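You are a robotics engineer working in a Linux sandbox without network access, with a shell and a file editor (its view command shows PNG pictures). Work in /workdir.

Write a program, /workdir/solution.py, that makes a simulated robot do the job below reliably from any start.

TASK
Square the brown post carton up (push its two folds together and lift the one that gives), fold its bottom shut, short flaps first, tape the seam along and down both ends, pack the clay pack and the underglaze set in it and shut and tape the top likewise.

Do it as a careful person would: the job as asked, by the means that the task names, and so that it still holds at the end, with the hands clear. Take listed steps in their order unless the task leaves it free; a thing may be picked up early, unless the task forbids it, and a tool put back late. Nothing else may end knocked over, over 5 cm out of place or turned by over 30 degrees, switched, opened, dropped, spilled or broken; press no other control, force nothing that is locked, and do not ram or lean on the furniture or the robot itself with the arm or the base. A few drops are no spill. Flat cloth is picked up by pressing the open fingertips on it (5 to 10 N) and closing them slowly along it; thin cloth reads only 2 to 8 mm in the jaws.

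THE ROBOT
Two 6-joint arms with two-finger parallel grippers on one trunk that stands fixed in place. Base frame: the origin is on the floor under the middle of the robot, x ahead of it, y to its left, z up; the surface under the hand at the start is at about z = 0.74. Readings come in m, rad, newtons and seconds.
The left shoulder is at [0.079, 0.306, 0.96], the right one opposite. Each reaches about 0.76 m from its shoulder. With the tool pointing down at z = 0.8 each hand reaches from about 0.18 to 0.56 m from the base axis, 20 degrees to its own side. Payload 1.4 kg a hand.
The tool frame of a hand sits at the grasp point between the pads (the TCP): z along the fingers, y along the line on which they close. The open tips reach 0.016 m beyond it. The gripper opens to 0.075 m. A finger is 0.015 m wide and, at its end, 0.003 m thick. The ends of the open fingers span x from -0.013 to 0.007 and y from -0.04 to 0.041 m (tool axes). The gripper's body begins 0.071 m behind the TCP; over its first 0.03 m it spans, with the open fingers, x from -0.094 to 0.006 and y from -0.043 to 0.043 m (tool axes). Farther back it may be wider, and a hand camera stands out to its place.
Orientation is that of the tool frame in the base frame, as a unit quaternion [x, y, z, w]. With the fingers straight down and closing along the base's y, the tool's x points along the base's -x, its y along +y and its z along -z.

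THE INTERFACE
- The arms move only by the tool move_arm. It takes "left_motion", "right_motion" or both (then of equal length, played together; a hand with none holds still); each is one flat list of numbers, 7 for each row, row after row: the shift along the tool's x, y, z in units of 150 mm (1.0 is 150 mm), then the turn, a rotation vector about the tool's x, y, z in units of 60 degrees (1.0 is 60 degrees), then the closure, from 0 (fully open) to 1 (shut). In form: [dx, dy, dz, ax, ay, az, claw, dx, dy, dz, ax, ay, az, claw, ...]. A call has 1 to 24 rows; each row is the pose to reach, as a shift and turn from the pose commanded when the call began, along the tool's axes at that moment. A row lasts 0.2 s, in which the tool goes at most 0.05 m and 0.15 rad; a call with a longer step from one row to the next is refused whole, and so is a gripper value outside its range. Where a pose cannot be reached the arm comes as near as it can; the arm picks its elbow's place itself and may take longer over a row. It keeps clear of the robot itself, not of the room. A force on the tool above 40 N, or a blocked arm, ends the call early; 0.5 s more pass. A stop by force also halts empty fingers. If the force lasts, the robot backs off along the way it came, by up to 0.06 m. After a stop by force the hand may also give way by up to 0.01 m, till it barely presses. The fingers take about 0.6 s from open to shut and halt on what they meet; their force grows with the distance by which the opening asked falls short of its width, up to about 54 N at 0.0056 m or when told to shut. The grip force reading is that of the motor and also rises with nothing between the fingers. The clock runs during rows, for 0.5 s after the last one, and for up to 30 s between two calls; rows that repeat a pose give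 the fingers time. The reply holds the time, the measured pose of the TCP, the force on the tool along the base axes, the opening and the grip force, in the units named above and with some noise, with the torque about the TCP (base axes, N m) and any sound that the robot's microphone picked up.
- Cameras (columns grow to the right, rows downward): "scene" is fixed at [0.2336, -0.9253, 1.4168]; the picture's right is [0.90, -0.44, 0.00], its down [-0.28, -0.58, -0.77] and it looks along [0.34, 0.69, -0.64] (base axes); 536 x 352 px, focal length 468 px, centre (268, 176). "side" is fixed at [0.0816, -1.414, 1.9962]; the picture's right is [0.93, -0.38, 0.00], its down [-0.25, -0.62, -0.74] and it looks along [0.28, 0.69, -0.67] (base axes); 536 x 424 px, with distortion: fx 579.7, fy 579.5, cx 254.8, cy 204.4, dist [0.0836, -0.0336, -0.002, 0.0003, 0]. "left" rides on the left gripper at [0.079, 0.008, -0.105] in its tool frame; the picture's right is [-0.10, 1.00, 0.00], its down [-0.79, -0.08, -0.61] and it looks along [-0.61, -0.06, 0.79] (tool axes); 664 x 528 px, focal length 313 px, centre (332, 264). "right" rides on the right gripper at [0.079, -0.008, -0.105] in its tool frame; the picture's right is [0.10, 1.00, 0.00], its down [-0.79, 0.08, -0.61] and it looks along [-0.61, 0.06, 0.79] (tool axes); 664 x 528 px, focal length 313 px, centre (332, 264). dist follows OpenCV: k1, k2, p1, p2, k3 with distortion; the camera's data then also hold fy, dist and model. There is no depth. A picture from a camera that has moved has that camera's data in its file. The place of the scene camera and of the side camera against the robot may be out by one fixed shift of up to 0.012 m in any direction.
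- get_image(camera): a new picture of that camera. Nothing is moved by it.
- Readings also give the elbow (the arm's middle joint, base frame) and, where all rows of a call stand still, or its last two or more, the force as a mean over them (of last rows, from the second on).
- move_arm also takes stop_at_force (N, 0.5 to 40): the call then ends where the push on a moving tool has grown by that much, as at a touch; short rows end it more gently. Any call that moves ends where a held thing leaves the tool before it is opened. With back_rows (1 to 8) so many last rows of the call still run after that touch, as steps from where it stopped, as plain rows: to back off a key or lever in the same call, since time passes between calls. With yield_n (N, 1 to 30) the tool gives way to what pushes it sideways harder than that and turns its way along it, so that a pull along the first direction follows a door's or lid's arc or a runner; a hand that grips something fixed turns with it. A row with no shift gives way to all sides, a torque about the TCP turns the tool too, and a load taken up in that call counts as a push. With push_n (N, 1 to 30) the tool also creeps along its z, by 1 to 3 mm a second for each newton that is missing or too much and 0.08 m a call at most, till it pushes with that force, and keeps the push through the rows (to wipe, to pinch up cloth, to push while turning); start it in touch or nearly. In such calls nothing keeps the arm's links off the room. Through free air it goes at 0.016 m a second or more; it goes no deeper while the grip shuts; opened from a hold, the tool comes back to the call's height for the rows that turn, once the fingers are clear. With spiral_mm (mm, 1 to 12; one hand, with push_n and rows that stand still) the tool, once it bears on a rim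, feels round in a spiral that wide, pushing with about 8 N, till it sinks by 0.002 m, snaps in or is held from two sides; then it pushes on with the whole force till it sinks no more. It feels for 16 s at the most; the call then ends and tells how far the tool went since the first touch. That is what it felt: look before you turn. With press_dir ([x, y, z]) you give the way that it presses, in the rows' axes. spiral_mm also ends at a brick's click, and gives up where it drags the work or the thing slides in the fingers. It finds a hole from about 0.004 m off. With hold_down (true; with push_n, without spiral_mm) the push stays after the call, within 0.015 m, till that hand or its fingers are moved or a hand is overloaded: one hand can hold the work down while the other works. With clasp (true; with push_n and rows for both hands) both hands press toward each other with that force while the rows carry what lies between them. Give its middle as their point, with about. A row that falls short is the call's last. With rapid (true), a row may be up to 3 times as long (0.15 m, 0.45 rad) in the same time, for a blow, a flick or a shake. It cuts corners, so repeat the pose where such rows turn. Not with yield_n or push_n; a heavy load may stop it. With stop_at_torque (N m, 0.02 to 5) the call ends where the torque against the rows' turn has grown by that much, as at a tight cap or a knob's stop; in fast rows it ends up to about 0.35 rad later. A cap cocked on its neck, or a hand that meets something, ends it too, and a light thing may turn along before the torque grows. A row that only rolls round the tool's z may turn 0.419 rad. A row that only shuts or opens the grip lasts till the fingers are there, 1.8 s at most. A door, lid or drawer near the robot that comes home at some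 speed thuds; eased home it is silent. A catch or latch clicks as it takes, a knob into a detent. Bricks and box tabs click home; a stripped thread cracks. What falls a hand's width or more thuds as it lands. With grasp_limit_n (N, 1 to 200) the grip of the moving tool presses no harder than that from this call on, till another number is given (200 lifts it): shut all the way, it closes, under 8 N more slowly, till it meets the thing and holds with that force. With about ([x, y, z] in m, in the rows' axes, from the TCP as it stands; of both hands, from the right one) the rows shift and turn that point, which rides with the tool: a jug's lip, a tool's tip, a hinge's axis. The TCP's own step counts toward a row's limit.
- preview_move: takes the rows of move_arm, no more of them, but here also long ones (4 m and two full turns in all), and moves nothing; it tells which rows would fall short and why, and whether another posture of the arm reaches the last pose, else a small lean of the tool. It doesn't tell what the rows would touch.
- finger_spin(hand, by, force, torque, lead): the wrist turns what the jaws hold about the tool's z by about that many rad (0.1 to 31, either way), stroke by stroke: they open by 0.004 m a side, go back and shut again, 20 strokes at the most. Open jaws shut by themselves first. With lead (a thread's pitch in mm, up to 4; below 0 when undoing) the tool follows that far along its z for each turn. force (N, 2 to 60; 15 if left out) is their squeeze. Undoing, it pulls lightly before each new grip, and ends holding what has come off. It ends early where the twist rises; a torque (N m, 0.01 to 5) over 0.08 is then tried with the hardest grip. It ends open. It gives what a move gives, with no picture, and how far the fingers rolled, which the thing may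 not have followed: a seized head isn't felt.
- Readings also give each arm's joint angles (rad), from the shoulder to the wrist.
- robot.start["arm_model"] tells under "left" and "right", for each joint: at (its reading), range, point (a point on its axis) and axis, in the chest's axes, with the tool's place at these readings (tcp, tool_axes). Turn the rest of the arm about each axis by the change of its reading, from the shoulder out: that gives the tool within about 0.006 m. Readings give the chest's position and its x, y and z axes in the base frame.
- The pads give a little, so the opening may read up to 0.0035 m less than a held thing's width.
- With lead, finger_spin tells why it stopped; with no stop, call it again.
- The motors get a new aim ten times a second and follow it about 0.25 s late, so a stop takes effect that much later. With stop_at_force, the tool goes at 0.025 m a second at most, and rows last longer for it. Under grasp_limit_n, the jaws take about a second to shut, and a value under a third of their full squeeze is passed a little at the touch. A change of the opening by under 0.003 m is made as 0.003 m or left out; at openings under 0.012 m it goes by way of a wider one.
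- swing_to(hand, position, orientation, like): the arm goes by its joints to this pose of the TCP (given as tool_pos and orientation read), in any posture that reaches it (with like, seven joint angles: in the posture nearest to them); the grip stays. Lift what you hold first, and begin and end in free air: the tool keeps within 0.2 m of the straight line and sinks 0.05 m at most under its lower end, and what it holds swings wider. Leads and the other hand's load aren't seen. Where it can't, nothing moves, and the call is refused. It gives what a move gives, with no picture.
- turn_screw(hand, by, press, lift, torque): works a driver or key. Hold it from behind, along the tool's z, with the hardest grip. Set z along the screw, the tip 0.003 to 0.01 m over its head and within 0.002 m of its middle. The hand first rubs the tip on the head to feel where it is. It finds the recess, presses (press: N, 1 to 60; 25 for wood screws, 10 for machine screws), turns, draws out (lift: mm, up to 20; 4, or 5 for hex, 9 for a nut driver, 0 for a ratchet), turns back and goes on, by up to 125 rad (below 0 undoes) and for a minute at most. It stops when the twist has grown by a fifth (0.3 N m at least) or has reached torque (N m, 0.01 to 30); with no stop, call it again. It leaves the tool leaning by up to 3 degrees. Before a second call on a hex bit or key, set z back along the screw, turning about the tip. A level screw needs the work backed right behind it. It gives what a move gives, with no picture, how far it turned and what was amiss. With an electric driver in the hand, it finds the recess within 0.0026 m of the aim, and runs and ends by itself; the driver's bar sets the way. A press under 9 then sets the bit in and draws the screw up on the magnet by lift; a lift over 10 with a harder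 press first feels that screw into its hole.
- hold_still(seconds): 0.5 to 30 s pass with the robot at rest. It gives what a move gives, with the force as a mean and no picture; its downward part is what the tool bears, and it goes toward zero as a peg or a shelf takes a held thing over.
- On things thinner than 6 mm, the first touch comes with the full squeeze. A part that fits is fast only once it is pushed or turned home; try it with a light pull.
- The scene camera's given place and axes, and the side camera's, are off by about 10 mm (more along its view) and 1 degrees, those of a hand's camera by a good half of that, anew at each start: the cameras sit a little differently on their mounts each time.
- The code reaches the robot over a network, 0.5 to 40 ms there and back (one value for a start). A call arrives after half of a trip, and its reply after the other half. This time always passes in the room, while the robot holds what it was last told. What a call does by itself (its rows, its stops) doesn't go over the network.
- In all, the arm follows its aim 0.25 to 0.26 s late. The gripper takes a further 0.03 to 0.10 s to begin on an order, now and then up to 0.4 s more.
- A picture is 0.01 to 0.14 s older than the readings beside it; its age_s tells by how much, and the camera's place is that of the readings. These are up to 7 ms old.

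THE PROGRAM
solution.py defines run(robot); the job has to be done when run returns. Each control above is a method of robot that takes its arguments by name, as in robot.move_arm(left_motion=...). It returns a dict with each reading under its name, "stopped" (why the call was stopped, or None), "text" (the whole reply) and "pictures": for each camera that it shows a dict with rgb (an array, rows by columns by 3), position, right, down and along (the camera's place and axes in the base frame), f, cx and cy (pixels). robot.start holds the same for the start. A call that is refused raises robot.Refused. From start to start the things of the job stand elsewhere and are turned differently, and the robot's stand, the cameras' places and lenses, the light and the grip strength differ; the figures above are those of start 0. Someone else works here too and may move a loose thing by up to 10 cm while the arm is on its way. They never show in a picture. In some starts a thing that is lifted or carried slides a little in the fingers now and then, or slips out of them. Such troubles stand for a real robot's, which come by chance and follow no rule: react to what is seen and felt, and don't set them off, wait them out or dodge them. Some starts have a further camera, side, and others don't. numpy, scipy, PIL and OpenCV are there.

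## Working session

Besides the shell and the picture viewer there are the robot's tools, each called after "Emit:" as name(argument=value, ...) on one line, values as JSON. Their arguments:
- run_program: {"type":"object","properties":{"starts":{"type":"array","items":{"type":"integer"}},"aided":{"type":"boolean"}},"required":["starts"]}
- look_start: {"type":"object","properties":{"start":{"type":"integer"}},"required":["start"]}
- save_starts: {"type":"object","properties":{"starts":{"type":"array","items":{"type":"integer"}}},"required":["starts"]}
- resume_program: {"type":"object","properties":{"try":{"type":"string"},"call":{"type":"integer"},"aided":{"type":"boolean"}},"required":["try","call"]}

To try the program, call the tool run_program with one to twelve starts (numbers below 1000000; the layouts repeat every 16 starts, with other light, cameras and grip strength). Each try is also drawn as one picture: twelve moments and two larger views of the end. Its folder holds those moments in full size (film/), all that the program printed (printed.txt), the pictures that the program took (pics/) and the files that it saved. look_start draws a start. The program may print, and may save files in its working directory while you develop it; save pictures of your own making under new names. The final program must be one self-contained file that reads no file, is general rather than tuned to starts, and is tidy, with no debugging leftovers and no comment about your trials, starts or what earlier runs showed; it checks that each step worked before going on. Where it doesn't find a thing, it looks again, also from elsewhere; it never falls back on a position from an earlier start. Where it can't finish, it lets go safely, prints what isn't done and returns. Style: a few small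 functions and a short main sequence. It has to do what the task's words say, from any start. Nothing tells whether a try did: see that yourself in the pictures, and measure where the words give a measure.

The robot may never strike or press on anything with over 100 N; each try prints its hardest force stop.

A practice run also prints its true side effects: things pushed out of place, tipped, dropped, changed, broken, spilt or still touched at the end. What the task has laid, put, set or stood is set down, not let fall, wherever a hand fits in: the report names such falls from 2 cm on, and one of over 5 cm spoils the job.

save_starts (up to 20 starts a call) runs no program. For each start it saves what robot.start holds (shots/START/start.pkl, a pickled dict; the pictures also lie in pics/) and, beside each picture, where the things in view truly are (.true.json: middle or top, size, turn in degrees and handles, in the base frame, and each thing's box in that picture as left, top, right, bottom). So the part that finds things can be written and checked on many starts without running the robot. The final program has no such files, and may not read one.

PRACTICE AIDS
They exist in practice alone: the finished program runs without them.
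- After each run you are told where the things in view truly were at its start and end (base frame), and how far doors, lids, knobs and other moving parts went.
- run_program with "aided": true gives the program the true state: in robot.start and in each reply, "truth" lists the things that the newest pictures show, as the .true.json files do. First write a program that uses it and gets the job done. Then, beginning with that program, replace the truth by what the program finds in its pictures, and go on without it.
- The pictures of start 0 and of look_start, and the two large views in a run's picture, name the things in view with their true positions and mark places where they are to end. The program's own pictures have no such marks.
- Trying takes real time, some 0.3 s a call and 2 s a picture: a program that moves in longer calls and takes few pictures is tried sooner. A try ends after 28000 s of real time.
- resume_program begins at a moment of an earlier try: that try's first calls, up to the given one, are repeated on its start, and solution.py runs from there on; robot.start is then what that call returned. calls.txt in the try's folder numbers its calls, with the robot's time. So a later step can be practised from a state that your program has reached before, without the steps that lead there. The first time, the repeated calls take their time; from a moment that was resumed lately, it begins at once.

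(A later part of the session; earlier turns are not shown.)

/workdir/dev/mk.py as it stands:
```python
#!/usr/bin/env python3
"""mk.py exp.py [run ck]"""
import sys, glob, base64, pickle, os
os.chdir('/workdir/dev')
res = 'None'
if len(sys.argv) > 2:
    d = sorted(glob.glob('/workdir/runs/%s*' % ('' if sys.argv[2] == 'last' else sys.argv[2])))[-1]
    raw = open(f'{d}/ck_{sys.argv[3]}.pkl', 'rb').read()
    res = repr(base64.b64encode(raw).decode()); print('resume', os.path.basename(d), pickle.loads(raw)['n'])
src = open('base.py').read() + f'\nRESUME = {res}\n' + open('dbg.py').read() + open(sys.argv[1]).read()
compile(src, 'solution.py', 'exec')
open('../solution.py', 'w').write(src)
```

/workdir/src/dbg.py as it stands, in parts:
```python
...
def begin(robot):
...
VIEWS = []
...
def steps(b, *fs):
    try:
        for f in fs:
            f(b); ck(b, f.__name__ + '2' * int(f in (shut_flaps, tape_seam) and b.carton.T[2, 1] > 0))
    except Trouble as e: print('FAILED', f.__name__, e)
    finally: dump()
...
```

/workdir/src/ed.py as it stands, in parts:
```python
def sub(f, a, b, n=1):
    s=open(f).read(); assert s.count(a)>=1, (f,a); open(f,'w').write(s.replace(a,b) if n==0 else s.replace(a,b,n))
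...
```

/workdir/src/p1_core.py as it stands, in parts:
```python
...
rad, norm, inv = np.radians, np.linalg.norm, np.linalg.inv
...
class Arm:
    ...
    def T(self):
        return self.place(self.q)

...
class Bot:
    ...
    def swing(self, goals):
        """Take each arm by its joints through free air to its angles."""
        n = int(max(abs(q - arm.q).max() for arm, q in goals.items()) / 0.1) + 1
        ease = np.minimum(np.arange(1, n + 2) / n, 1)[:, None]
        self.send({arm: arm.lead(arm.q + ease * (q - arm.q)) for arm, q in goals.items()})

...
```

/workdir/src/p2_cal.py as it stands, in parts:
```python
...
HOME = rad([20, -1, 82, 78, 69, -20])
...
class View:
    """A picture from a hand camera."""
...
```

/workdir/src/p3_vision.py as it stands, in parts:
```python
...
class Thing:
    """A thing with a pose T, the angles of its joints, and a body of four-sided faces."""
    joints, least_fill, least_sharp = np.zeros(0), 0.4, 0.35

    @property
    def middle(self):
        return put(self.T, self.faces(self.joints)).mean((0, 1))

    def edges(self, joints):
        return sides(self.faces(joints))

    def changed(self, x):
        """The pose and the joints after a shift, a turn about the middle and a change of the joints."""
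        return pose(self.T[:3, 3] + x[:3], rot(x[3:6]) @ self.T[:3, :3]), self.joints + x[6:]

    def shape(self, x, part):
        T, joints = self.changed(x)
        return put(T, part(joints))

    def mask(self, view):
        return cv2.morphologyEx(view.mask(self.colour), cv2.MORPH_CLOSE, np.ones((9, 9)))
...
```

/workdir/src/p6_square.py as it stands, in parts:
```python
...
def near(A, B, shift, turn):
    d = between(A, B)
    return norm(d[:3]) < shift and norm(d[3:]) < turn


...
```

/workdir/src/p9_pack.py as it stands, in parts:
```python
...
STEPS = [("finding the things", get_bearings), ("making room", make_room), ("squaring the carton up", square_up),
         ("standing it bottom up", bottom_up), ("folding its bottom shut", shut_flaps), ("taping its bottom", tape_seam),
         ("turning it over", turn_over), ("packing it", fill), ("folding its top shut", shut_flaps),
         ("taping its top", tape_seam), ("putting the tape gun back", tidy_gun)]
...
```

```bash
cd /workdir/src; cat p5_hands.py p6_square.py p7_fold.py
```

```text
# ---------------------------------------------------------------- handling

def poke(arm, p, pitch=rad(58)):
    """The tool pose with the fingertips at p, pointing down and away from the shoulder."""
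    out = unit((p - arm.base[:3, 3]) * [1, 1, 0])
    return tip(p, np.cos(pitch) * out - np.sin(pitch) * Z, -Z)


def raised(T, height):
    return moved(T, max(height - put(T, TIPS)[2], 0) * Z)


def travel(bot, goals, height):
    """Take the hands up to a height, across, and down to their poses."""
    bot.move({arm: [raised(arm.T, height)] for arm in goals})
    bot.swing({arm: arm.reach(raised(T, height)) for arm, T in goals.items()})
    bot.move({arm: [T] for arm, T in goals.items()})


def lift_off(bot, arms, height=0.12):
    bot.move({arm: [moved(arm.T, height * Z)] for arm in arms})


def touch_down(bot, goals):
    """Lower the fingertips till they rest on what lies at their poses; give the poses where they do."""
    bot.settle({arm: moved(T, 0.008 * Z) for arm, T in goals.items()}, step=0.02)
    bot.move({arm: [moved(T, -0.007 * Z)] for arm, T in goals.items()}, step=0.005)
    return {arm: moved(T, (put(arm.T, TIPS) - put(T, TIPS)) * Z) for arm, T in goals.items()}


def steer(bot, start, end, points, press):
    """Press fingertips on points of a thing and slide it over the table from one frame to another."""
    def poses(part):
        return {arm: poke(arm, put(blend(start, end, part), np.array(p))) for arm, p in points.items()}

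    for arm in points:
        arm.claw = 1.0
    travel(bot, {arm: moved(T, 0.03 * Z) for arm, T in poses(0).items()}, max(p[2] for p in points.values()) + 0.1)
    touch_down(bot, poses(0))
    bot.move({arm: [T] for arm, T in poses(0).items()}, {arm: -press * Z for arm in points})
    for part in np.linspace(0.25, 1, 4):
        ways = {arm: [poses(part - 0.125)[arm], T] for arm, T in poses(part).items()}
        pulls = {arm: press * (0.4 * unit(put(b, TIPS) - put(a, TIPS)) - Z) for arm, (a, b) in ways.items()}
        bot.move(ways, pulls, step=0.012)
    lift_off(bot, points)


def clearance(T, other):
    """How far the open fingers stay from another pack."""
    fingers = np.array([[x, y, 0] for x in (-0.015, 0.007) for y in (-0.043, 0.043)])
    return (abs(put(inv(other.T) @ T, fingers)) - other.size / 2)[:, :2].max(1).min()


def best_grasp(arm, pack, grasps):
    """The grasp that is in reach, upright and clear of the other pack."""
    other = next(p for p in arm.bot.packs if p is not pack)
    return max(grasps, key=lambda G: min(arm.margin(pack.T @ G), 0.05) * 4 - 0.3 * (1 + G[2, 2])
               - abs(put(G, TIPS)[0]) + 15 * min(clearance(pack.T @ G, other), 0.008))


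def pick(arm, thing, grasp, twist=np.eye(4)):
    """Take a thing off the table; twist is how the closing jaws will turn it."""
    bot, arm.claw = arm.bot, 0.0
    travel(bot, {arm: moved(thing.T @ twist @ grasp, 0.1 * Z)}, 0.24)
    before = thing.T
    if not thing.fit([View(arm)]) or norm(between(before, thing.T) * [1, 1, 1, 0, 0, 0.1]) > 0.025:
        raise Trouble(f"the {thing.name} is no longer where it was")
    T = thing.T @ twist @ grasp
    bot.settle({arm: moved(T, 0.045 * Z)})
    bot.settle({arm: T}, step=0.015)
    if arm.short_of(T) > 0.008:
        raise Trouble(f"the fingers did not get round the {thing.name}")
    arm.grip(1.0, thing.squeeze)
    if abs(arm.width - thing.width) > 0.007:
        arm.grip(0.0)
        raise Trouble(f"the {thing.name} is not in the fingers")
    thing.T = thing.T @ twist
    arm.holds, thing.hand = thing, inv(thing.T) @ arm.T
    thing.hand[1, 3] = grasp[1, 3]
    arm.load = thing.weight, inv(thing.hand)[:3, 3]
    arm.move(moved(arm.T, 0.05 * Z), step=0.02)


def set_down(arm, place, claw=0.0):
    """Lower the held thing to a pose and let go of it."""
    bot, thing = arm.bot, arm.holds
    T = place @ thing.hand
    bot.settle({arm: moved(T, 0.02 * Z)}, step=0.02)
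    if arm.short_of(moved(T, 0.02 * Z)) > 0.012:
        raise Trouble(f"something is in the way of the {thing.name}")
    arm.load = 0.0, TIPS
    arm.move(moved(T, -0.004 * Z), step=0.006)
    arm.move(arm.T)
    arm.grip(claw)
    arm.holds, thing.T = None, place
    arm.move(moved(arm.T, 0.06 * Z), step=0.02)


def put_back(arm):
    thing = arm.holds
    travel(arm.bot, {arm: moved(thing.T @ thing.hand, 0.06 * Z)}, 0.24)
    set_down(arm, thing.T)
    lift_off(arm.bot, [arm])


def withdraw(bot):
    """Get both hands up and free, whatever they were doing; what they hold goes back to its place."""
    for arm in bot.arms[::-1]:
        with suppress(Trouble):
            if arm.holds:
                arm.grip(1.0, arm.holds.squeeze)
            if arm.holds and arm.width > arm.holds.width - 0.008:
                arm.move(raised(moved(arm.T, 0.15 * Z), 0.27), step=0.025)
                put_back(arm)
        arm.holds, arm.load = None, (0.0, TIPS)
        with suppress(Trouble):
            arm.grip(min(arm.claw, 0.7))
            back = arm.T @ pose(-0.04 * Z)
            arm.move(raised(back, 0.1), raised(back, 0.29), step=0.025)


def until(bot, done, act, check, what, tries=4):
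    """Act and check till it is done."""
    for _ in range(tries):
        if done():
            return
        try:
            act()
        except Trouble as trouble:
            print(f"{what}: {trouble}")
            withdraw(bot)
        check()
    if not done():
        raise Trouble(f"{what} did not work")


# ---------------------------------------------------------------- making room and squaring up

def flat_spot(bot):
    return level([max(0.47, bot.front + 0.15), max(bot.gun.T[1, 3] + 0.44, -0.025), 0], -np.pi / 2)


def berths(bot):
    """The two places at the table's left end where the packs wait."""
    x, y = max(bot.front + 0.07, 0.37), min(bot.left_edge - 0.05, 0.38)
    return np.array([[x, y, 0], [x + 0.135, y, 0]])


def parked(bot, pack):
    return norm((berths(bot) - pack.T[:3, 3])[:, :2], axis=1).min() < 0.03


def park(bot, pack):
    """Move a pack to the table's left end; from out of reach, first draw it nearer."""
    arm, other = bot.left, next(p for p in bot.packs if p is not pack)
    grasp = best_grasp(arm, pack, pack.grasps(15, 25, 35, 45))
    if arm.margin(pack.T @ grasp) < -0.1:
        nearer = 0.11 * unit((arm.base[:3, 3] - pack.T[:3, 3]) * [1, 1, 0])
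        return steer(bot, pack.T, moved(pack.T, nearer), {arm: pack.size * Z / 2}, 7)
    berth = max(berths(bot), key=lambda p: norm(p - other.T[:3, 3])) + pack.size * Z / 2
    place = max((level(berth, yaw) for yaw in (0, np.pi)), key=lambda P: arm.margin(P @ grasp))
    pick(arm, pack, grasp)
    travel(bot, {arm: moved(place @ pack.hand, 0.05 * Z)}, 0.07)
    set_down(arm, place)
    lift_off(bot, [arm])


def near(A, B, shift, turn):
    d = between(A, B)
    return norm(d[:3]) < shift and norm(d[3:]) < turn


def make_room(bot):
    """Put the packs aside and slide the flat carton to where both hands reach it."""
    carton, spot = bot.carton, flat_spot(bot)
    for pack in sorted(bot.packs, key=lambda p: -p.T[1, 3]):
        until(bot, lambda: parked(bot, pack), lambda: park(bot, pack), lambda: look(bot, pack),
              f"moving the {pack.name} aside", 5)
    look(bot, carton)
    points = {bot.left: [-0.06, -0.02, 0.007], bot.right: [0.2, -0.02, 0.011]}
    until(bot, lambda: near(carton.frame, spot, 0.025, rad(7)), lambda: steer(bot, carton.frame, spot, points, 5),
          lambda: look(bot, carton), "sliding the carton into reach")


def lift_fold(bot, furthest, seconds):
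    """Hold the left fold's layer down by its flap, lift the right fold and push it toward the left one."""
    left, right, F = bot.left, bot.right, bot.carton.frame

    def holder(v, z):
        return F @ tip([0.02, v, z], [0.1, 0.66, -0.75], -X)

    def lifter(u, z):
        return F @ tip([u, -0.025, z], [-0.55, 0.3, -0.75], -Y)

    def arc(angle):
        return lifter(0.11 + 0.13 * np.cos(angle) + 0.005 * np.sin(angle), 0.003 + 0.125 * np.sin(angle) - 0.01 * np.cos(angle))

    left.claw = right.claw = 1.0
    travel(bot, {left: holder(-0.14, 0.03), right: lifter(0.278, 0.03)}, 0.22)
    rest = touch_down(bot, {left: holder(-0.14, 0), right: lifter(0.278, 0)})
    zl, zr = (put(rest[arm], TIPS)[2] for arm in bot.arms)
    for v in np.linspace(-0.138, -0.118, 5):
        bot.settle({left: holder(v, zl + 0.0045)})
    left.move(holder(-0.118, zl + 0.0015), force=-9 * Z)
    bot.settle({right: lifter(0.275, zr + 0.001)})
    right.move(lifter(0.245, zr + 0.001), step=0.005)
    way = [arc(angle) for angle in np.linspace(rad(10), furthest, 14)]
    right.move(*way, step=0.01)
    see(bot, 'over')
    bot.wait(seconds)
    right.move(*way[:4:-1], lifter(0.28, 0.12), step=0.02)
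    left.move(holder(-0.125, 0.015), holder(-0.18, 0.06), step=0.015)
    bot.move({arm: [raised(arm.T, 0.24)] for arm in bot.arms})


def square_up(bot):
    """Open the carton into a tube. Folded card springs back, so it is bent well past square."""
    carton, furthest = bot.carton, rad(138)

    def bend():
        nonlocal furthest
        if carton.joints[carton.WALL] > rad(60):
            furthest = min(furthest + rad(89) - carton.joints[carton.WALL], rad(155))
        lift_fold(bot, furthest, 20)
        carton.joints[carton.WALL] = rad(85)

    until(bot, lambda: carton.joints[carton.WALL] > rad(86), bend, lambda: look(bot, carton, [0.6]), "squaring the carton up", 6)


# ---------------------------------------------------------------- turning over and folding

def work_spot(bot, y):
    return level([max(0.45, bot.front + 0.1), y, 0], -np.pi / 2)


def tilt(angle):
    """The turn about u that tips a thing away from the robot."""
    return pose(0 * Z, rot(-angle * X))


def lying(carton):
    return abs(carton.T[2, 2]) > 0.5


def lift_by_flap(bot, spot):
    """Pinch a long flap and take the carton to a spot, where it stands with that flap up."""
    arm, carton = bot.right, bot.carton
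    upright = inv(carton.frame) @ carton.T
    first, last, rest = rad(18), rad(77), np.pi / 2
    if not lying(carton):
        upright, first = tilt(-rest) @ upright, last
    upright[:3, 3] = 0

    def place(frame, angle):
        return carton.rested(frame @ tilt(angle) @ upright)

    def hand(T, bend=0):
        return T @ inv(upright) @ pose([0.01, -0.1, 0.0765]) @ tilt(bend) @ tip(0 * Z, [-0.57, 0.82, 0], X)

    grasp, landed = hand(carton.T, first - rest * (first == last)), place(spot, rest)
    arm.claw = 0.0
    travel(bot, {arm: grasp @ pose(-0.06 * Z)}, 0.3)
    bot.settle({arm: grasp}, step=0.015)
    arm.grip(1.0)
    see(bot, f'pinch {arm.width}')
    if not 0.0005 < arm.width < 0.007:
        arm.grip(0.0)
        raise Trouble("the flap is not in the fingers")
    way = [moved(hand(place(blend(carton.frame, spot, part), first + part * (last - first))), 0.01 * Z)
           for part in np.linspace(0, 1, 9)]
    carton.T = landed
    arm.move(*way, step=0.012)
    see(bot, 'hung')
    bot.settle({arm: hand(landed, last - rest)}, step=0.006)
    see(bot, 'down')
    arm.grip(0.5)
    arm.move(arm.T @ pose(-0.06 * Z), step=0.015)


def stand_up(bot, spot):
    carton, before = bot.carton, bot.carton.T
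    until(bot, lambda: not lying(carton) and near(carton.frame, spot, 0.03, rad(8)), lambda: lift_by_flap(bot, spot),
          lambda: look(bot, carton, [0.05], [carton.T, before]), "standing the carton up")


def clasp_over(bot, splay=rad(17)):
    """Clasp the standing carton by its end walls and lay it down with its shut end away from the robot."""
    carton, spot = bot.carton, work_spot(bot, 0)
    upright = pose(0 * Z, (inv(carton.frame) @ carton.T)[:3, :3])
    grip = inv(upright) @ pose(-0.028 * Y) @ tilt(rad(15))
    way = [carton.rested(blend(carton.frame, spot, min(1, 2 * part)) @ tilt(part * np.pi / 2) @ upright)
           for part in np.linspace(0, 1, 10)]

    def hand(arm, T, gap=0.113):
        return T @ grip @ tip(arm.side * gap * X, [-arm.side * np.cos(splay), np.sin(splay), 0], -Y)

    squeeze = {arm: -8 * arm.side * spot[:3, 0] for arm in bot.arms}
    bot.left.claw = bot.right.claw = 0.3
    travel(bot, {arm: hand(arm, way[0], 0.16) for arm in bot.arms}, 0.26)
    bot.settle({arm: hand(arm, way[0], 0.122) for arm in bot.arms}, step=0.015)
    bot.move({arm: [hand(arm, way[0])] for arm in bot.arms}, squeeze, step=0.005)
    see(bot, 'clasp')
    carton.T = way[-1]
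    bot.move({arm: [hand(arm, moved(T, 0.012 * Z)) for T in way] for arm in bot.arms}, squeeze, step=0.012)
    see(bot, 'turned')
    bot.move({arm: [hand(arm, carton.T)] for arm in bot.arms}, squeeze, step=0.004)
    bot.move({arm: [hand(arm, carton.T, 0.12)] for arm in bot.arms}, step=0.004)
    bot.move({arm: [hand(arm, moved(carton.T, up * Z), 0.17) for up in (0, 0.15)] for arm in bot.arms}, step=0.02)


def lay_down(bot):
    carton, before = bot.carton, bot.carton.T
    until(bot, lambda: lying(carton), lambda: clasp_over(bot), lambda: look(bot, carton, (), [carton.T, before]),
          "laying the carton down")


def fold_short(bot):
    """Fold both short flaps in, and press them far into the carton so that they stay."""
    F = bot.carton.lid

    def hands(*points):
        return {arm: [F @ tip([arm.side * (0.11 - inward), 0, up], [-arm.side * np.cos(pitch), 0, -np.sin(pitch)], -Z)
                      for inward, up, pitch in points] for arm in bot.arms}

    arc = [(0.06 * np.sin(a) - 0.008 * np.cos(a), 0.003 + 0.06 * np.cos(a) + 0.008 * np.sin(a), rad(38) + 0.2 * a)
           for a in rad(np.arange(-30, 91, 15))]
    plunge = (0.04, -0.045, rad(68)), (0.035, -0.068, rad(68))
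    bot.left.claw = bot.right.claw = 0.2
    travel(bot, {arm: T for arm, (T,) in hands((-0.06, 0.06, rad(35))).items()}, F[2, 3] + 0.12)
    bot.move(hands(*arc), step=0.012)
    see(bot, 'short 90')
    bot.move(hands(*plunge), step=0.012)
    see(bot, 'short in')
    bot.wait(20)
    bot.move(hands(plunge[0], (0.04, 0.04, rad(68)), (-0.03, 0.13, rad(50))), step=0.02)
    bot.carton.joints[bot.carton.upper[1::2]] = rad(88)


def fold_long(bot):
    """Bend both long flaps at once, so that their pushes cancel; then press them down one after the other."""
    F = bot.carton.lid
    pushes = {arm: -3 * arm.side * F[:3, 1] for arm in bot.arms}

    def hand(arm, angle, gap=0):
        out = 0.078 - 0.057 * np.sin(angle) + (0.009 + 0.004 * arm.side + gap) * np.cos(angle)
        up = 0.007 + 0.057 * np.cos(angle) + gap * np.sin(angle)
        return F @ tip([0.005 * arm.side, out * arm.side, up], [-0.7 * arm.side, 0.25 - 0.13 * arm.side, -0.75], -Z)

    def bend(arms, angles):
        for angle in rad(angles):
            bot.move({arm: [hand(arm, angle)] for arm in arms}, pushes, step=0.012)
            for arm in arms:
                more = pushes[arm] + 0.7 * arm.spring(hand(arm, angle))
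                pushes[arm] = more * min(1, 13 / norm(more))

    bot.left.claw = bot.right.claw = 1.0
    travel(bot, {arm: hand(arm, 0, 0.025) for arm in bot.arms}, F[2, 3] + 0.13)
    bot.settle({arm: hand(arm, 0, 0.004) for arm in bot.arms}, step=0.015)
    bend(bot.arms, range(10, 51, 10))
    for arm in bot.arms:
        bend([arm], range(60, 91, 10))
    bot.wait(15)
    bot.move({arm: [hand(arm, rad(60)), hand(arm, rad(30), 0.01), moved(hand(arm, rad(30), 0.02), 0.08 * Z)]
              for arm in bot.arms}, step=0.012)
    bot.carton.joints[bot.carton.upper[::2]] = rad(50)


def bends(carton, flaps):
    spread = np.r_[0.05, np.zeros(8)]
    spread[flaps] = 0.4
    return spread


def shut_flaps(bot):
    carton = bot.carton
    short, long = carton.upper[1::2], carton.upper[::2]
    until(bot, lambda: carton.joints[short].min() > rad(70), lambda: fold_short(bot),
          lambda: look(bot, carton, bends(carton, short)), "folding the short flaps")
    ck(bot, 'short')
    until(bot, lambda: carton.joints[long].min() > rad(36), lambda: fold_long(bot),
          lambda: look(bot, carton, bends(carton, long)), "folding the long flaps")
```

```bash
cd /workdir/src; cat p8_tape.py p9_pack.py; cat dbg.py; cat x4.py; cat mk.py; cat ed.py
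```

```text
# ---------------------------------------------------------------- taping

GUN_GRIP = tip([-0.0645, -0.017, -0.02], [np.sin(0.35), 0, -np.cos(0.35)], X)
BACKHAND = tip([-0.08, -0.017, -0.02], [np.sin(0.35), 0, -np.cos(0.35)], -X)


def take_gun(bot):
    """Pick the gun up. Where the wrist cannot roll far enough, the closing jaws turn the gun a little."""
    arm, gun = bot.right, bot.gun
    middle = pose(GUN_GRIP[:3, 3])
    twists = [middle @ level(0 * Z, turn) @ inv(middle) for turn in rad(np.arange(0, 41, 2))]
    twist = next((D for D in twists if (arm.angles(gun.T @ D @ GUN_GRIP) - arm.zero)[5] < HIGH[5]), twists[-1])
    pick(arm, gun, GUN_GRIP, twist)
    arm.move(raised(arm.T, 0.2))


def tidy_gun(bot):
    """See that the gun lies as it lay."""
    arm, gun = bot.right, bot.gun

    def shift():
        pick(arm, gun, BACKHAND)
        gun.T = gun.home
        put_back(arm)

    until(bot, lambda: near(gun.T, gun.home, 0.03, rad(16)), shift, lambda: look(bot, gun), "putting the tape gun back")


def hold_seam(bot):
    """Press both long flaps down near their left end."""
    left, F = bot.left, bot.carton.lid
    over = lambda height: F @ tip([-0.085, 0, height], X - Z, -Z)
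    left.claw = 0.0
    travel(bot, {left: over(0.1)}, F[2, 3] + 0.12)
    bot.settle({left: over(0.08)})
    left.move(over(0.04), force=-4 * Z, step=0.01)
    left.claw = 0.3
    left.move(over(0.01), over(0.002), force=-13 * Z, step=0.01)
    see(bot, 'held')
    _, aside, up = put(inv(F) @ left.T, TIPS)
    if abs(aside) > 0.02 or up > 0.019:
        raise Trouble("the long flaps did not go down")
    bot.carton.joints[bot.carton.upper] = np.pi / 2


def roll_tape(bot):
    """Roll tape up the right end wall and along the seam to beyond its middle, and tear it off."""
    arm, gun, F = bot.right, bot.gun, bot.carton.lid

    def roller(u, up, lean):
        R = rot(-rad(lean) * Y) @ np.column_stack([-Z, X, -Y])
        return F @ pose([u, 0, up], R) @ pose(-gun.ROLLER) @ gun.hand

    def roll(push, *points):
        arm.move(*(roller(*p) for p in points), force=F[:3, :3] @ push, at=put(inv(gun.hand), gun.ROLLER), step=0.008)

    bot.swing({arm: arm.reach(roller(0.24, 0.03, -10))})
    bot.settle({arm: roller(0.15, -0.065, -10)})
    VIEWS.append(View(arm)); VIEWS[-1].keep = 1
    roll([0, 0, 0], (0.128, -0.065, -10))
    roll([-5, 0, 0], (0.124, -0.065, -10))
    rep(bot, 'wall')
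    roll([-4, 0, 1.5], (0.124, -0.02, -5))
    rep(bot, 'up')
    roll([-2, 0, 1.5], (0.124, 0, 0))
    roll([-1.5, 0, -1], (0.12, 0.009, 10), (0.11, 0.0115, 20))
    rep(bot, 'top')
    roll([-1, 0, -5], (-0.03, 0.0115, 20))
    rep(bot, 'mid')
    roll([0, 0, 0], (-0.03, 0.06, 20), (-0.02, 0.13, 15))
    rep(bot, 'torn')
    arm.move(roller(0.24, 0.1, 0))


def lay_strip(bot):
    hold_seam(bot)
    take_gun(bot)
    roll_tape(bot)
    put_back(bot.right)
    bot.left.move(moved(bot.left.T, 0.03 * Z), moved(bot.left.T, 0.12 * Z), step=0.015)


def taped(carton, end):
    """Whether the last pictures show tape on the seam from past its middle to an end, and down that end."""
    def strip(points, facing):
        across = put(carton.lid, np.array([[[u, v, up] for v in (-0.05, -0.008, 0.008, 0.05)] for u, up in points]))
        yellows = [sample(view.tone[..., 0], view.project(across)) for view in carton.views
                   if put(inv(carton.lid), view.C[:3, 3]) @ facing > points[0] @ facing[::2] + 0.02]
        return np.any([y[:, 1:3].min(1) - y[:, ::3].mean(1) > 0.12 for y in yellows], 0).mean() > 0.8

    return (strip([[end * u, 0] for u in np.arange(-0.01, 0.1, 0.01)], Z)
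            and strip([[end * 0.113, -down] for down in np.arange(0.01, 0.041, 0.005)], end * X))


def turn_round(bot, spot):
    """Slide the carton half a turn round, by fingertips on two corners of its upper face."""
    carton = bot.carton
    goal = spot if heading(carton.T) > 0 else spot @ level(0 * Z, np.pi)
    foot = lambda: level(carton.lid[:3, 3] * [1, 1, 0], heading(carton.T))

    def stroke():
        rest = wrap(heading(goal) - heading(carton.T) - 2) + 2
        start, end = foot(), level(spot[:3, 3], heading(carton.T) + min(rest, rad(95)))
        corners = [np.array([u, v, 0]) for u in (-0.092, 0.092) for v in (-0.057, 0.057)]
        corner = max(corners, key=lambda p: put(blend(start, end, 0.5), p)[1])
        steer(bot, start, end, {arm: -arm.side * corner + carton.lid[2, 3] * Z for arm in bot.arms}, 4)
        carton.T = end @ inv(start) @ carton.T

    until(bot, lambda: near(foot(), goal, 0.025, rad(6)), stroke, lambda: look(bot, carton), "turning the carton round", 6)


def tape_seam(bot):
    """Tape from the right end to past the middle, turn the carton round, and do the same again."""
    carton = bot.carton

    def check():
        look(bot, bot.gun)
        look(bot, carton)

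    for _ in range(4):
        until(bot, lambda: taped(carton, 1), lambda: lay_strip(bot), check, "taping")
        ck(bot, f'strip{int(carton.T[2, 1] > 0)}{_}')
        if taped(carton, -1):
            return
        turn_round(bot, work_spot(bot, -0.02))
    raise Trouble("the tape does not reach both ends")


# ---------------------------------------------------------------- packing

def stow(bot, pack, v):
    """Lower a pack into the carton along a long wall. The hand only fits in with its camera to the left."""
    arm, F = bot.left, bot.carton.frame
    if not parked(bot, pack):
        return park(bot, pack)
    pick(arm, pack, best_grasp(arm, pack, [G for G in pack.grasps(8) if abs(put(G, TIPS)[0]) < 0.001]))
    hand = level(0 * Z, np.pi * (pack.hand[0, 0] > 0))
    place = F @ pose([0.014, v, 0.007 + pack.size[2] / 2]) @ tilt(-2.5 * v) @ hand
    travel(bot, {arm: moved(place @ pack.hand, 0.2 * Z)}, 0.22)
    bot.settle({arm: moved(place @ pack.hand, 0.18 * Z)})
    see(bot, 'above')
    set_down(arm, place, 1 - (pack.width + 0.012) / 0.075)
    see(bot, 'in')
    arm.move(moved(arm.T, 0.17 * Z), step=0.02)


def inside(bot, pack):
    """Look down into the carton and tell whether the pack is there."""
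    arm, F = bot.left, bot.carton.frame
    arm.claw = 0.0
    bot.swing({arm: arm.reach(F @ tip([0, 0, 0.23], -Z, -X))})
    view = View(arm)
    view.keep = 1
    floor = put(F, np.stack(np.meshgrid(np.arange(-0.1, 0.1, 0.005), np.arange(-0.065, 0.065, 0.005), [0.04]), -1)[:, :, 0])
    print('inside', share([view], [pack.mask(view)], floor).mean())
    return share([view], [pack.mask(view)], floor).mean() > 0.06


def pack_in(bot, pack, v):
    def check():
        look(bot, bot.carton)
        pack.packed = inside(bot, pack)
        if not pack.packed:
            look(bot, pack)

    pack.packed = False
    look(bot, pack)
    until(bot, lambda: pack.packed, lambda: stow(bot, pack, v), check, f"packing the {pack.name}", 5)


def fill(bot):
    for pack, v in zip(bot.packs, (-0.03, 0.032)):
        pack_in(bot, pack, v)


def bottom_up(bot):
    stand_up(bot, work_spot(bot, -0.03))


def turn_over(bot):
    lay_down(bot)
    stand_up(bot, work_spot(bot, 0.02))


STEPS = [("finding the things", get_bearings), ("making room", make_room), ("squaring the carton up", square_up),
         ("standing it bottom up", bottom_up), ("folding its bottom shut", shut_flaps), ("taping its bottom", tape_seam),
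         ("turning it over", turn_over), ("packing it", fill), ("folding its top shut", shut_flaps),
         ("taping its top", tape_seam), ("putting the tape gun back", tidy_gun)]


def run(robot):
    bot = Bot(robot)
    for k, (_, step) in enumerate(STEPS):
        try:
            step(bot)
        except Trouble as trouble:
            print(f"Stopped: {trouble}. Not done: {', '.join(what for what, _ in STEPS[k:])}.")
            withdraw(bot)
            return
    with suppress(Trouble):
        bot.swing({arm: HOME for arm in bot.arms})
    print("The carton is packed, shut and taped.")


# ======== dev layer
import pickle, base64, time, zlib
np.set_printoptions(precision=4, suppress=True, linewidth=200)
class Proxy:
    def __init__(s, robot, n): s._r, s.n, s.start, s.Refused, s.t, s.last = robot, n, robot.start, robot.Refused, 0, robot.start
    def __getattr__(s, k):
        f = getattr(s._r, k)
        def g(*a, **kw):
            s.n += 1
            r = f(*a, **kw); s.t = r.get('time', s.t); s.seen = r
            if k != 'get_image': s.last = r
            for l in r.get('text', '').split('\n'):
                if k != 'get_image' and not l.startswith(('time', 'stops so', 'stopped in', 'left_', 'right_', 'chest', 'left joints', 'right joints')): print('NOTE', s.n, l[:200])
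            return r
        return g
def begin(robot):
    if RESUME is None: return Bot(Proxy(robot, 0))
    d = pickle.loads(zlib.decompress(base64.b64decode(RESUME))); b = Bot.__new__(Bot); b.robot = Proxy(robot, d['n']); b.__dict__.update(d['bot'])
    b.arms = b.left, b.right = Arm.__new__(Arm), Arm.__new__(Arm); b.things = []
    for c, v in d['things']:
        t = globals()[c]; t = t.__new__(t); t.__dict__.update(v); t.views = []; t.__dict__.setdefault('home', t.T); b.things.append(t)
    b.carton, b.gun, *b.packs = b.things
    for a, s in zip(b.arms, d['arms']): a.__dict__.update(s); a.bot = b; a.holds = None if s['holds'] is None else b.things[s['holds']]
    return b
def ck(b, name):
    plain = {k: v for k, v in b.__dict__.items() if k not in ('robot', 'arms', 'left', 'right', 'things', 'carton', 'gun', 'packs')}
    arms = [dict({k: v for k, v in a.__dict__.items() if k != 'bot'}, holds=None if a.holds is None else b.things.index(a.holds)) for a in b.arms]
    open(f'ck_{name}.pkl', 'wb').write(zlib.compress(pickle.dumps(dict(n=b.robot.n, bot=plain, things=[(type(t).__name__, {k: v for k, v in t.__dict__.items() if k != 'views'}) for t in b.things], arms=arms))))
    print('CK', name, b.robot.n, 't', round(b.robot.t))
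def tr(r): return {t['name'].replace('brown post carton ', ''): t for t in r.get('truth', [])}
def truth(b, cams=('scene',)):
    out = {}
    for c in cams: out.update(tr(b.robot.get_image(camera=c)))
    return out
def show(t, tag=''):
    s = str(tag) + ' '
    for n, v in sorted(t.items(), key=lambda k: k[0].split()[::-1]):
        if 'now' in v and ('flap' in n and abs(v['now']) > 3 or n == 'left wall'): s += ''.join(w[0] for w in n.split())[:2] + '=%.0f ' % v['now']
    for n in ('brown post carton',):
        if n in t: v = t[n]; s += f"| {v['centre']} y{v['yaw']:.0f} t{v['tilt']} "
    print(s)
def st(b, tag='', end='\n'):
    r = b.robot.last
    print(tag, *[f"{a.name[0].upper()} {(put(a.T, TIPS) * 1000).round().astype(int)} F{np.array(r[a.name + '_contact_force']).round().astype(int)}" for a in b.arms], end=end)
_reach = Arm.reach
LEAN = {}
def _logreach(s, T):
    q = _reach(s, T)
    if s.margin(T) < 0:
        d = between(T @ pose(TIPS), s.place(q) @ pose(TIPS)); k = (s.name, getattr(s.bot.robot, 'n', 0))
        LEAN[k] = max(LEAN.get(k, (0,)), (round(float(np.degrees(norm(d[3:]))), 1), round(float(norm(d[:3]) * 1000), 1), T[:3, 3].round(2).tolist(), np.degrees(s.angles(T)).round().tolist()))
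    return q
Arm.reach = _logreach
_send = Bot.send
def _logsend(s, orders, **kw):
    for k, v in LEAN.items():
        if v[0] > 8 and v[2][2] < 0.2 or v[1] > 4: print('LEAN', k, v)
    LEAN.clear(); return _send(s, orders, **kw)
Bot.send = _logsend
def dumpviews(views, name, extra=None):
    pickle.dump(([dict(hand=v.arm.name, read=v.read, png=cv2.imencode('.png', v.rgb)[1], C=v.C, f=v.f, centre=v.centre) for v in views], extra), open(name + '.pkl', 'wb'))
VIEWS = []
_vinit = View.__init__
def _loginit(s, arm):
    _vinit(s, arm); s.truth = tr(getattr(arm.bot.robot, 'seen', {})); TRUTH.update(s.truth); s.n = getattr(arm.bot.robot, 'n', 0); VIEWS.append(s)
View.__init__ = _loginit
TRUTH = {}
NAMES = {'carton': 'brown post carton', 'tape gun': 'red tape gun'}
_fit = Thing.fit
FITS = []; QUIET = False
def _f(s, views, *a, **k):
    before = (s.T.copy(), s.joints.copy()); r = _fit(s, views, *a, **k); t = {}
    for v in views: t.update(v.truth)
    g = t.get(NAMES.get(s.name, s.name), {}); p = put(s.T, -0.0765 * Z) if s.name == 'carton' else s.T[:3, 3]
    if QUIET: FITS.append((s.name, [v.n for v in views], before, (s.T, s.joints), a, t))
    elif len(views) < 20 or not r:
        print(f"fit {views[-1].n} {s.name[:6]} {int(r)} f{s.filled:.2f} s{s.sharp:.2f} {(s.T[:3, 3] * 1000).round().astype(int)} y{np.degrees(heading(s.T)):.0f}", *(['err', ((p + 0.74 * Z - g['centre']) * 1000).round().astype(int), 'y', g['yaw']] if g else []), np.degrees(s.joints).round().astype(int) if len(s.joints) else '')
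        if s.name == 'carton': show(t, '    true')
        FITS.append((s.name, [v.n for v in views], before, (s.T, s.joints), a, t))
    return r
Thing.fit = _f
def dump():
    keep = {n for f in FITS for n in f[1]}
    pickle.dump(({v.n: dict(hand=v.arm.name, read=v.read, png=cv2.imencode('.png', v.rgb)[1], C=v.C, f=v.f, centre=v.centre, grey=getattr(v.arm, 'grey', None), free=cv2.imencode('.png', v.free)[1], truth=v.truth) for v in VIEWS if v.n in keep or hasattr(v, 'keep')}, FITS), open('views.pkl', 'wb'))
def steps(b, *fs):
    try:
        for f in fs:
            f(b); ck(b, f.__name__ + '2' * int(f in (shut_flaps, tape_seam) and b.carton.T[2, 1] > 0))
    except Trouble as e: print('FAILED', f.__name__, e)
    finally: dump()
def see(b, tag='', cams=('scene',)): st(b, tag, ' '); t = truth(b, cams); show(t); return t
DEV = False
def rep(b, tag):
    g = b.gun; P = b.right.T @ inv(g.hand); t = truth(b); r = b.robot.last; c = t.get('red tape gun', {}).get('centre')
    print(tag, 'roller', (put(inv(b.carton.lid) @ P, g.ROLLER) * 1000).round().astype(int), 'F', np.round(r['right_contact_force']), 'gun err', ((P[:3, 3] + 0.74 * Z - c) * 1000).round() if c else None, end=' '); show(t)
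def trial(bot):
    hold_seam(bot); take_gun(bot)
    arm, gun, F = bot.right, bot.gun, bot.carton.lid
    def roller(u, v, up, lean):
        R = rot(-rad(lean) * Y) @ np.column_stack([-Z, X, -Y])
        return F @ pose([u, v, up], R) @ pose(-gun.ROLLER) @ gun.hand
    def roll(push, *points):
        arm.move(*(roller(*p) for p in points), force=F[:3, :3] @ push, at=put(inv(gun.hand), gun.ROLLER), step=0.008)
        print(bot.robot.n, (put(inv(F) @ arm.T @ inv(gun.hand), gun.ROLLER) * 1000).round().astype(int))
    bot.swing({arm: arm.reach(roller(0.24, 0, 0.03, -10))})
    for zs in [-0.068, -0.07, -0.066, -0.062, -0.058, -0.054, -0.05, -0.046, -0.04], [-0.045, -0.05, -0.055, -0.06, -0.065, -0.07, -0.075, -0.06, -0.05]:
        v, z = 0, zs[0]
        print('--')
        bot.settle({arm: roller(0.15, v, z, -10)})
        roll([0, 0, 0], (0.128, v, z, -10))
        roll([-5, 0, 0], (0.124, v, z, -10))
        for up in zs[1:]: roll([-4, 0, 0], (0.124, v, up, -10))
        roll([0, 0, 0], (0.23, v, -0.02, -7))
def run(robot):
    b = begin(robot); steps(b, trial)
#!/usr/bin/env python3
"""mk.py [exp.py [run ck]]: no argument builds the final program"""
import zlib, sys, glob, base64, pickle, os
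os.chdir('/workdir/src')
src = ''.join(open(f).read() for f in sorted(glob.glob('p[0-9]_*.py')))
if len(sys.argv) > 1:
    res = 'None'
    if len(sys.argv) > 2:
        d = sorted(glob.glob('/workdir/runs/%s*' % ('' if sys.argv[2] == 'last' else sys.argv[2])))[-1]
        raw = open(f'{d}/ck_{sys.argv[3]}.pkl', 'rb').read()
        res = repr(base64.b64encode(raw).decode()); print('resume', os.path.basename(d), pickle.loads(zlib.decompress(raw))['n'])
    src += f'\nRESUME = {res}\n' + open('dbg.py').read() + open(sys.argv[1]).read()
compile(src, 'solution.py', 'exec')
open('../solution.py', 'w').write(src)
def sub(f, a, b, n=1):
    s=open(f).read(); assert s.count(a)>=1, (f,a); open(f,'w').write(s.replace(a,b) if n==0 else s.replace(a,b,n))
def cut(f, a, b, new):
    s=open(f).read(); i=s.index(a); j=s.index(b,i) if b else len(s); open(f,'w').write(s[:i]+new+s[j:])
```

Emit:
resume_program(try="056_start4", call=625, aided=true)

```text
start 4: the program ran to its end; ended at 1019 s after 58 calls; force stops 0; side effects: post carton back top is still touched; post carton front top is still touched; post gun is still touched; picture: runs/058_start4/film.png
truly, at the start (base frame, m): brown post carton middle [0.503, -0.067, 0.742], turned -91.0 degrees; clay pack middle [0.441, 0.291, 0.757], turned -136.0 degrees; brown post carton inside top [0.459, -0.066, 0.818], turned -91.0 degrees; underglaze set middle [0.432, 0.163, 0.758], turned 16.0 degrees; red tape gun middle [0.511, -0.511, 0.769], turned 27.0 degrees; brown post carton left bottom flap middle [0.419, -0.03, 0.748], turned to 0.0 degrees (shut 90.0, open 0.0); brown post carton front bottom flap middle [0.415, -0.065, 0.742], turned to 0.0 degrees (shut 90.0, open 0.0); brown post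 carton left wall middle [0.504, -0.032, 0.748], turned to 2.0 degrees (shut 90.0, open 0.0); brown post carton right bottom flap middle [0.414, -0.25, 0.744], turned to -0.0 degrees (shut 90.0, open 0.0); brown post carton back bottom flap middle [0.411, -0.215, 0.751], turned to 0.0 degrees (shut 90.0, open 0.0); brown post carton right wall middle [0.499, -0.252, 0.744], turned to 2.0 degrees (shut 90.0, open 0.0); brown post carton left top flap middle [0.589, -0.034, 0.748], turned to 0.0 degrees (shut 90.0, open 0.0); brown post carton back wall middle [0.5, -0.217, 0.751], turned to 178.0 degrees (shut 90.0, open 0.0); brown post carton front top flap middle [0.592, -0.069, 0.742], turned to 0.0 degrees (shut 90.0, open 0.0); cloths class drawer middle [0.434, -0.892, 1.005], slid to 0.0 (shut 0.0, open 0.176); kidneys class drawer middle [0.434, -0.892, 0.897], slid to 0.0 (shut 0.0, open 0.176)
truly, at the end (base frame, m): brown post carton middle [0.368, 0.015, 0.792], turned 90.0 degrees; brown post carton right top flap middle [0.445, 0.088, 0.839], turned to 90.2 degrees (shut 90.0, open 0.0); brown post carton right wall middle [0.445, 0.126, 0.792], turned to 90.2 degrees (shut 90.0, open 0.0); red tape gun middle [0.446, -0.284, 0.964], turned 84.0 degrees; brown post carton front top flap middle [0.406, 0.015, 0.844], turned to 89.1 degrees (shut 90.0, open 0.0); brown post carton back top flap middle [0.483, 0.014, 0.843], turned to 90.3 degrees (shut 90.0, open 0.0); brown post carton back wall middle [0.521, 0.014, 0.792], turned to 89.8 degrees (shut 90.0, open 0.0); brown post carton left top flap middle [0.445, -0.059, 0.839], turned to 90.1 degrees (shut 90.0, open 0.0); brown post carton left wall middle [0.444, -0.097, 0.792], turned to 90.2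 degrees (shut 90.0, open 0.0); mould leaflet middle [0.811, 0.185, 0.873], turned 90.0 degrees; carton leaflet middle [0.826, -0.261, 0.873], turned -86.0 degrees
truly, parts that move: brown post carton left bottom flap turns from 90 (shut) to 0 (open) degrees: 0 at the start, 0 to 0 on the way, 0 at the end; brown post carton front bottom flap turns from 90 (shut) to 0 (open) degrees: 0 at the start, 0 to 0 on the way, 0 at the end; brown post carton left wall turns from 90 (shut) to 0 (open) degrees: 2 at the start, 2 to 90.2 on the way, 90.2 at the end; brown post carton right bottom flap turns from 90 (shut) to 0 (open) degrees: -0 at the start, -0 to -0 on the way, -0 at the end; brown post carton back bottom flap turns from 90 (shut) to 0 (open) degrees: 0 at the start, 0 to 0 on the way, 0 at the end; brown post carton right wall turns from 90 (shut) to 0 (open) degrees: 2 at the start, 2 to 90.2 on the way, 90.2 at the end; brown post carton left top flap turns from 90 (shut) to 0 (open) degrees: 0 at the start, 0 to 90.2 on the way, 90.1 at the end; brown post carton back wall turns from 90 (shut) to 0 (open) degrees: 178 at the start, 89.8 to 178 on the way, 89.8 at the end
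held L [438 113 106] F[-2  3 19] R [ 278 -228  309] F[0 0 1]  bt=90 ft=89 lt=90 rt=90 lw=90 | [0.368, 0.015, 0.792] y90 t90 
fit 640 tape g 1 f0.97 s0.70 [ 510 -512   29] y28 err [3 4 0] y 27.0 
--
658 [128  -3 -71]
NOTE 659 heard: rip
659 [119  -2 -68]
660 [120  -2 -71]
NOTE 661 heard: rip
661 [119  -1 -68]
662 [120  -1 -63]
663 [120  -1 -60]
664 [119  -1 -55]
665 [120  -2 -53]
NOTE 666 heard: snap, rip
666 [119  -1 -47]
667 [120  -2 -43]
NOTE 668 heard: snap
668 [230  -1 -22]
--
673 [130  -5 -50]
NOTE 674 heard: rip
674 [118  -3 -46]
675 [119  -1 -49]
676 [120   1 -52]
NOTE 677 heard: snap, rip
677 [119   0 -58]
678 [120   1 -61]
679 [119   1 -67]
NOTE 680 heard: rip
680 [120   0 -73]
681 [119  -2 -61]
NOTE 682 heard: rip, snap, rip
682 [120  -2 -52]
NOTE 683 heard: snap
683 [230  -1 -21]
CK trial 683 t 1019
```

```bash
cd /workdir/src; cat > e.py <<'EOF'
from ed import *
sub('p8_tape.py', """    arm, gun, F = bot.right, bot.gun, bot.carton.lid

    def roller""", """    arm, gun, F = bot.right, bot.gun, bot.carton.lid
    low = -0.048 if bot.carton.top_up else -0.06

    def roller""")
sub('p8_tape.py', "0.15, -0.065, -10)})\n    VIEWS.append(View(arm)); VIEWS[-1].keep = 1", "0.15, low, -10)})")
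sub('p8_tape.py', "(0.128, -0.065, -10)", "(0.128, low, -10)")
sub('p8_tape.py', "(0.124, -0.065, -10)", "(0.124, low, -10)")
sub('p8_tape.py', "(-0.03, 0.0115, 20)", "(-0.02, 0.0115, 20)")
sub('p8_tape.py', "(-0.03, 0.06, 20), (-0.02, 0.13, 15)", "(-0.02, 0.06, 20), (-0.01, 0.13, 15)")
sub('p8_tape.py', "for arm in bot.arms}, 4)", "for arm in bot.arms}, 7 if carton.top_up else 4)")
sub('p8_tape.py', "near(foot(), goal, 0.025, rad(6))", "near(foot(), goal, 0.025, rad(9))")
sub('p8_tape.py', "np.arange(-0.01, 0.1, 0.01)", "np.arange(0, 0.1, 0.01)")
sub('p3_vision.py', '''    @property
    def upper(self):
        """The joints of the flaps that point up."""
        return self.TOP if self.T[2, 1] > 0 else self.BOTTOM
''', '''    @property
    def top_up(self):
        return self.T[2, 1] > 0

    @property
    def upper(self):
        """The joints of the flaps that point up."""
        return self.TOP if self.top_up else self.BOTTOM
''')
EOF
python3 e.py; cat smoke.py; cat > xa.py <<'EOF'
def run(robot):
    b = begin(robot); steps(b, *[s for _, s in STEPS][FIRST:])
    with suppress(Trouble): b.swing({arm: HOME for arm in b.arms})
FIRST = 0
EOF
python3 mk.py xa.py; ls /workdir/runs | tail -5; cat /workdir/runs/058_start4/printed.txt | head -5
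```

```text
"""run ../solution.py against a kinematic stand-in; LAY=n picks the layout"""
import pickle, sys, os, zlib, numpy as np, tempfile
G = {}; exec(open('/workdir/solution.py').read(), G); os.chdir(tempfile.mkdtemp()); globals().update({k: G[k] for k in 'level rad X Y Z'.split()})
class Fake:
    class Refused(Exception): pass
    def __init__(s):
        s.start = pickle.load(open('/workdir/shots/4/start.pkl', 'rb')); s.b = G['Bot'](s); s.r = {k: v for k, v in s.start.items() if k != 'pictures'}; s.r.update(stopped=None, text='time', time=0)
        if G.get('RESUME'):
            for a, d in zip(s.b.arms, pickle.loads(zlib.decompress(G['base64'].b64decode(G['RESUME'])))['arms']): a.sent = a.read = d['sent']; s.r[a.name + '_joint angles'] = np.insert(a.sent, 2, 0)
    def move_arm(s, **k):
        for a in s.b.arms:
            if a.name + '_motion' in k:
                rows = np.array(k[a.name + '_motion']).reshape(-1, 7); assert len(rows) <= 24; T0 = P = a.place(a.sent)
                for r in rows:
                    T = T0 @ G['screw'](r[:6] * np.repeat([0.15, np.pi / 3], 3)); d = G['between'](P, T); P = T
                    assert np.linalg.norm(d[:3]) <= 0.05 and np.linalg.norm(d[3:]) <= 0.15, d
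                    a.sent = a.angles(T); a.read = np.clip(a.read, a.sent - G['FRICTION'], a.sent + G['FRICTION'])
                s.r[a.name + '_joint angles'] = np.insert(a.read, 2, 0); s.r[a.name + '_width'] = max(0.075 * (1 - r[6]), {25: 0.048, 200: 0.022}.get(k.get('grasp_limit_n'), s.r[a.name + '_width'] if s.r[a.name + '_width'] < 0.05 else 0))
        s.r['time'] += 0.5 + 0.2 * len(rows); return dict(s.r)
    def hold_still(s, seconds): s.r['time'] += seconds; return dict(s.r)
    def swing_to(s, **k): return dict(s.r)
    def get_image(s, camera): return dict(pictures={camera: s.start['pictures'][camera]}, truth=[], text='')
def _fit(s, *a, **k):
    if len(s.joints) and s.joints[0] > 1: s.joints[0] = np.pi / 2
    return True
G['Thing'].fit = _fit
_grip = G['Arm'].grip
def grip(s, claw, limit=200):
    _grip(s, claw, limit)
    if claw == 1 and limit == 200 and s.T[2, 3] > 0.1: s.width = 0.002
G['Arm'].grip = grip; G['Arm'].short_of = lambda s, T: 0
_hs = G.get('hold_seam')
def hold_seam(b):
    try: _hs(b)
    except G['Trouble']: b.carton.joints[b.carton.upper] = np.pi / 2
G['hold_seam'] = hold_seam
_ls = G['lay_strip']; DONE = set()
def key(c, end): return (c.T[2, 1] > 0, end * G['heading'](c.T) > 0)
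def lay_strip(b): _ls(b); DONE.add(key(b.carton, 1))
_tp = G['taped']; _in = G['inside']
G['lay_strip'] = lay_strip; G['taped'] = lambda c, end: (_tp(c, end), key(c, end) in DONE)[1]
G['inside'] = lambda b, p: (_in(b, p), np.linalg.norm(p.T[:2, 3] - b.carton.T[:2, 3]) < 0.1)[1]
G['rep'] = G['see'] = lambda *a, **k: None
def bearings(b):
    L = pickle.load(open('/workdir/src/lay.pk', 'rb'))[int(os.environ.get('LAY', 0))]
    b.things = b.carton, b.gun, *b.packs = G['Carton'](), G['Gun'](), G['Pack']('clay pack', [.1, .052, .034], G['GREEN'], 3), G['Pack']('underglaze set', [.12, .045, .036], G['PURPLE'], 1.5)
    for t, k in zip(b.things, ('brown post carton', 'red tape gun', 'clay pack', 'underglaze set')): t.T = level([*L[k][:2], t.T[2, 3]], rad(L[k][2]))
    b.gun.home = b.gun.T
    b.front, b.left_edge = float(os.environ.get('FRONT', 0.36)), b.gun.T[1, 3] + 0.88
    for a in b.arms: a.grey = np.array([140, 150, 145.])
    b.swing({a: G['HOME'] for a in b.arms})
G['get_bearings'] = bearings; G['STEPS'][0] = ('x', bearings)
_steer = G['steer']
def steer(bot, start, end, *a):
    _steer(bot, start, end, *a)
    if list(a[0].values())[0][2] > 0.08: return
    t = min(bot.things, key=lambda t: np.linalg.norm(t.T[:2, 3] - start[:2, 3])); t.T = end @ np.linalg.inv(start) @ t.T
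G['steer'] = steer
f = Fake(); G['run'](f); print('smoke ok', round(f.r['time']))
054_start4
055_start4
056_start4
057_start4
058_start4
held L [438 113 106] F[-2  3 19] R [ 278 -228  309] F[0 0 1]  bt=90 ft=89 lt=90 rt=90 lw=90 | [0.368, 0.015, 0.792] y90 t90 
fit 640 tape g 1 f0.97 s0.70 [ 510 -512   29] y28 err [3 4 0] y 27.0 
--
658 [128  -3 -71]
NOTE 659 heard: rip
```

```bash
cd /workdir/src; cat >> dbg.py <<'EOF'
import builtins
def print(*a, **k):
    with open('log.txt', 'a') as f: builtins.print(*a, file=f, **k)
    s = ' '.join(map(str, a))
    if s.startswith(('FAILED', 'Stopped', 'END')) or len(a) == 1 and ': ' in s and not s.startswith('NOTE'): builtins.print(s[:150])
EOF
cat > xa.py <<'EOF'
def run(robot):
    b = begin(robot); steps(b, *[s for _, s in STEPS][FIRST:])
    with suppress(Trouble): b.swing({arm: HOME for arm in b.arms})
    print('END', b.robot.n, round(b.robot.t))
FIRST = 0
EOF
python3 mk.py xa.py; for l in 0 5 11; do LAY=$l python3 smoke.py | tail -3; done
```

```text
END 490 906
smoke ok 906
END 460 847
smoke ok 847Traceback (most recent call last):
  File "/workdir/src/smoke.py", line 59, in <module>
    f = Fake(); G['run'](f); print('smoke ok', round(f.r['time']))
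                ~~~~~~~~^^^
  File "<string>", line 1408, in run
  File "<string>", line 1394, in steps
  File "/workdir/src/smoke.py", line 47, in bearings
    for t, k in zip(b.things, ('brown post carton', 'red tape gun', 'clay pack', 'underglaze set')): t.T = level([*L[k][:2], t.T[2, 3]], rad(L[k][2]))
                                                                                                                   ~~~~^^^^
TypeError: 'NoneType' object is not subscriptable
```

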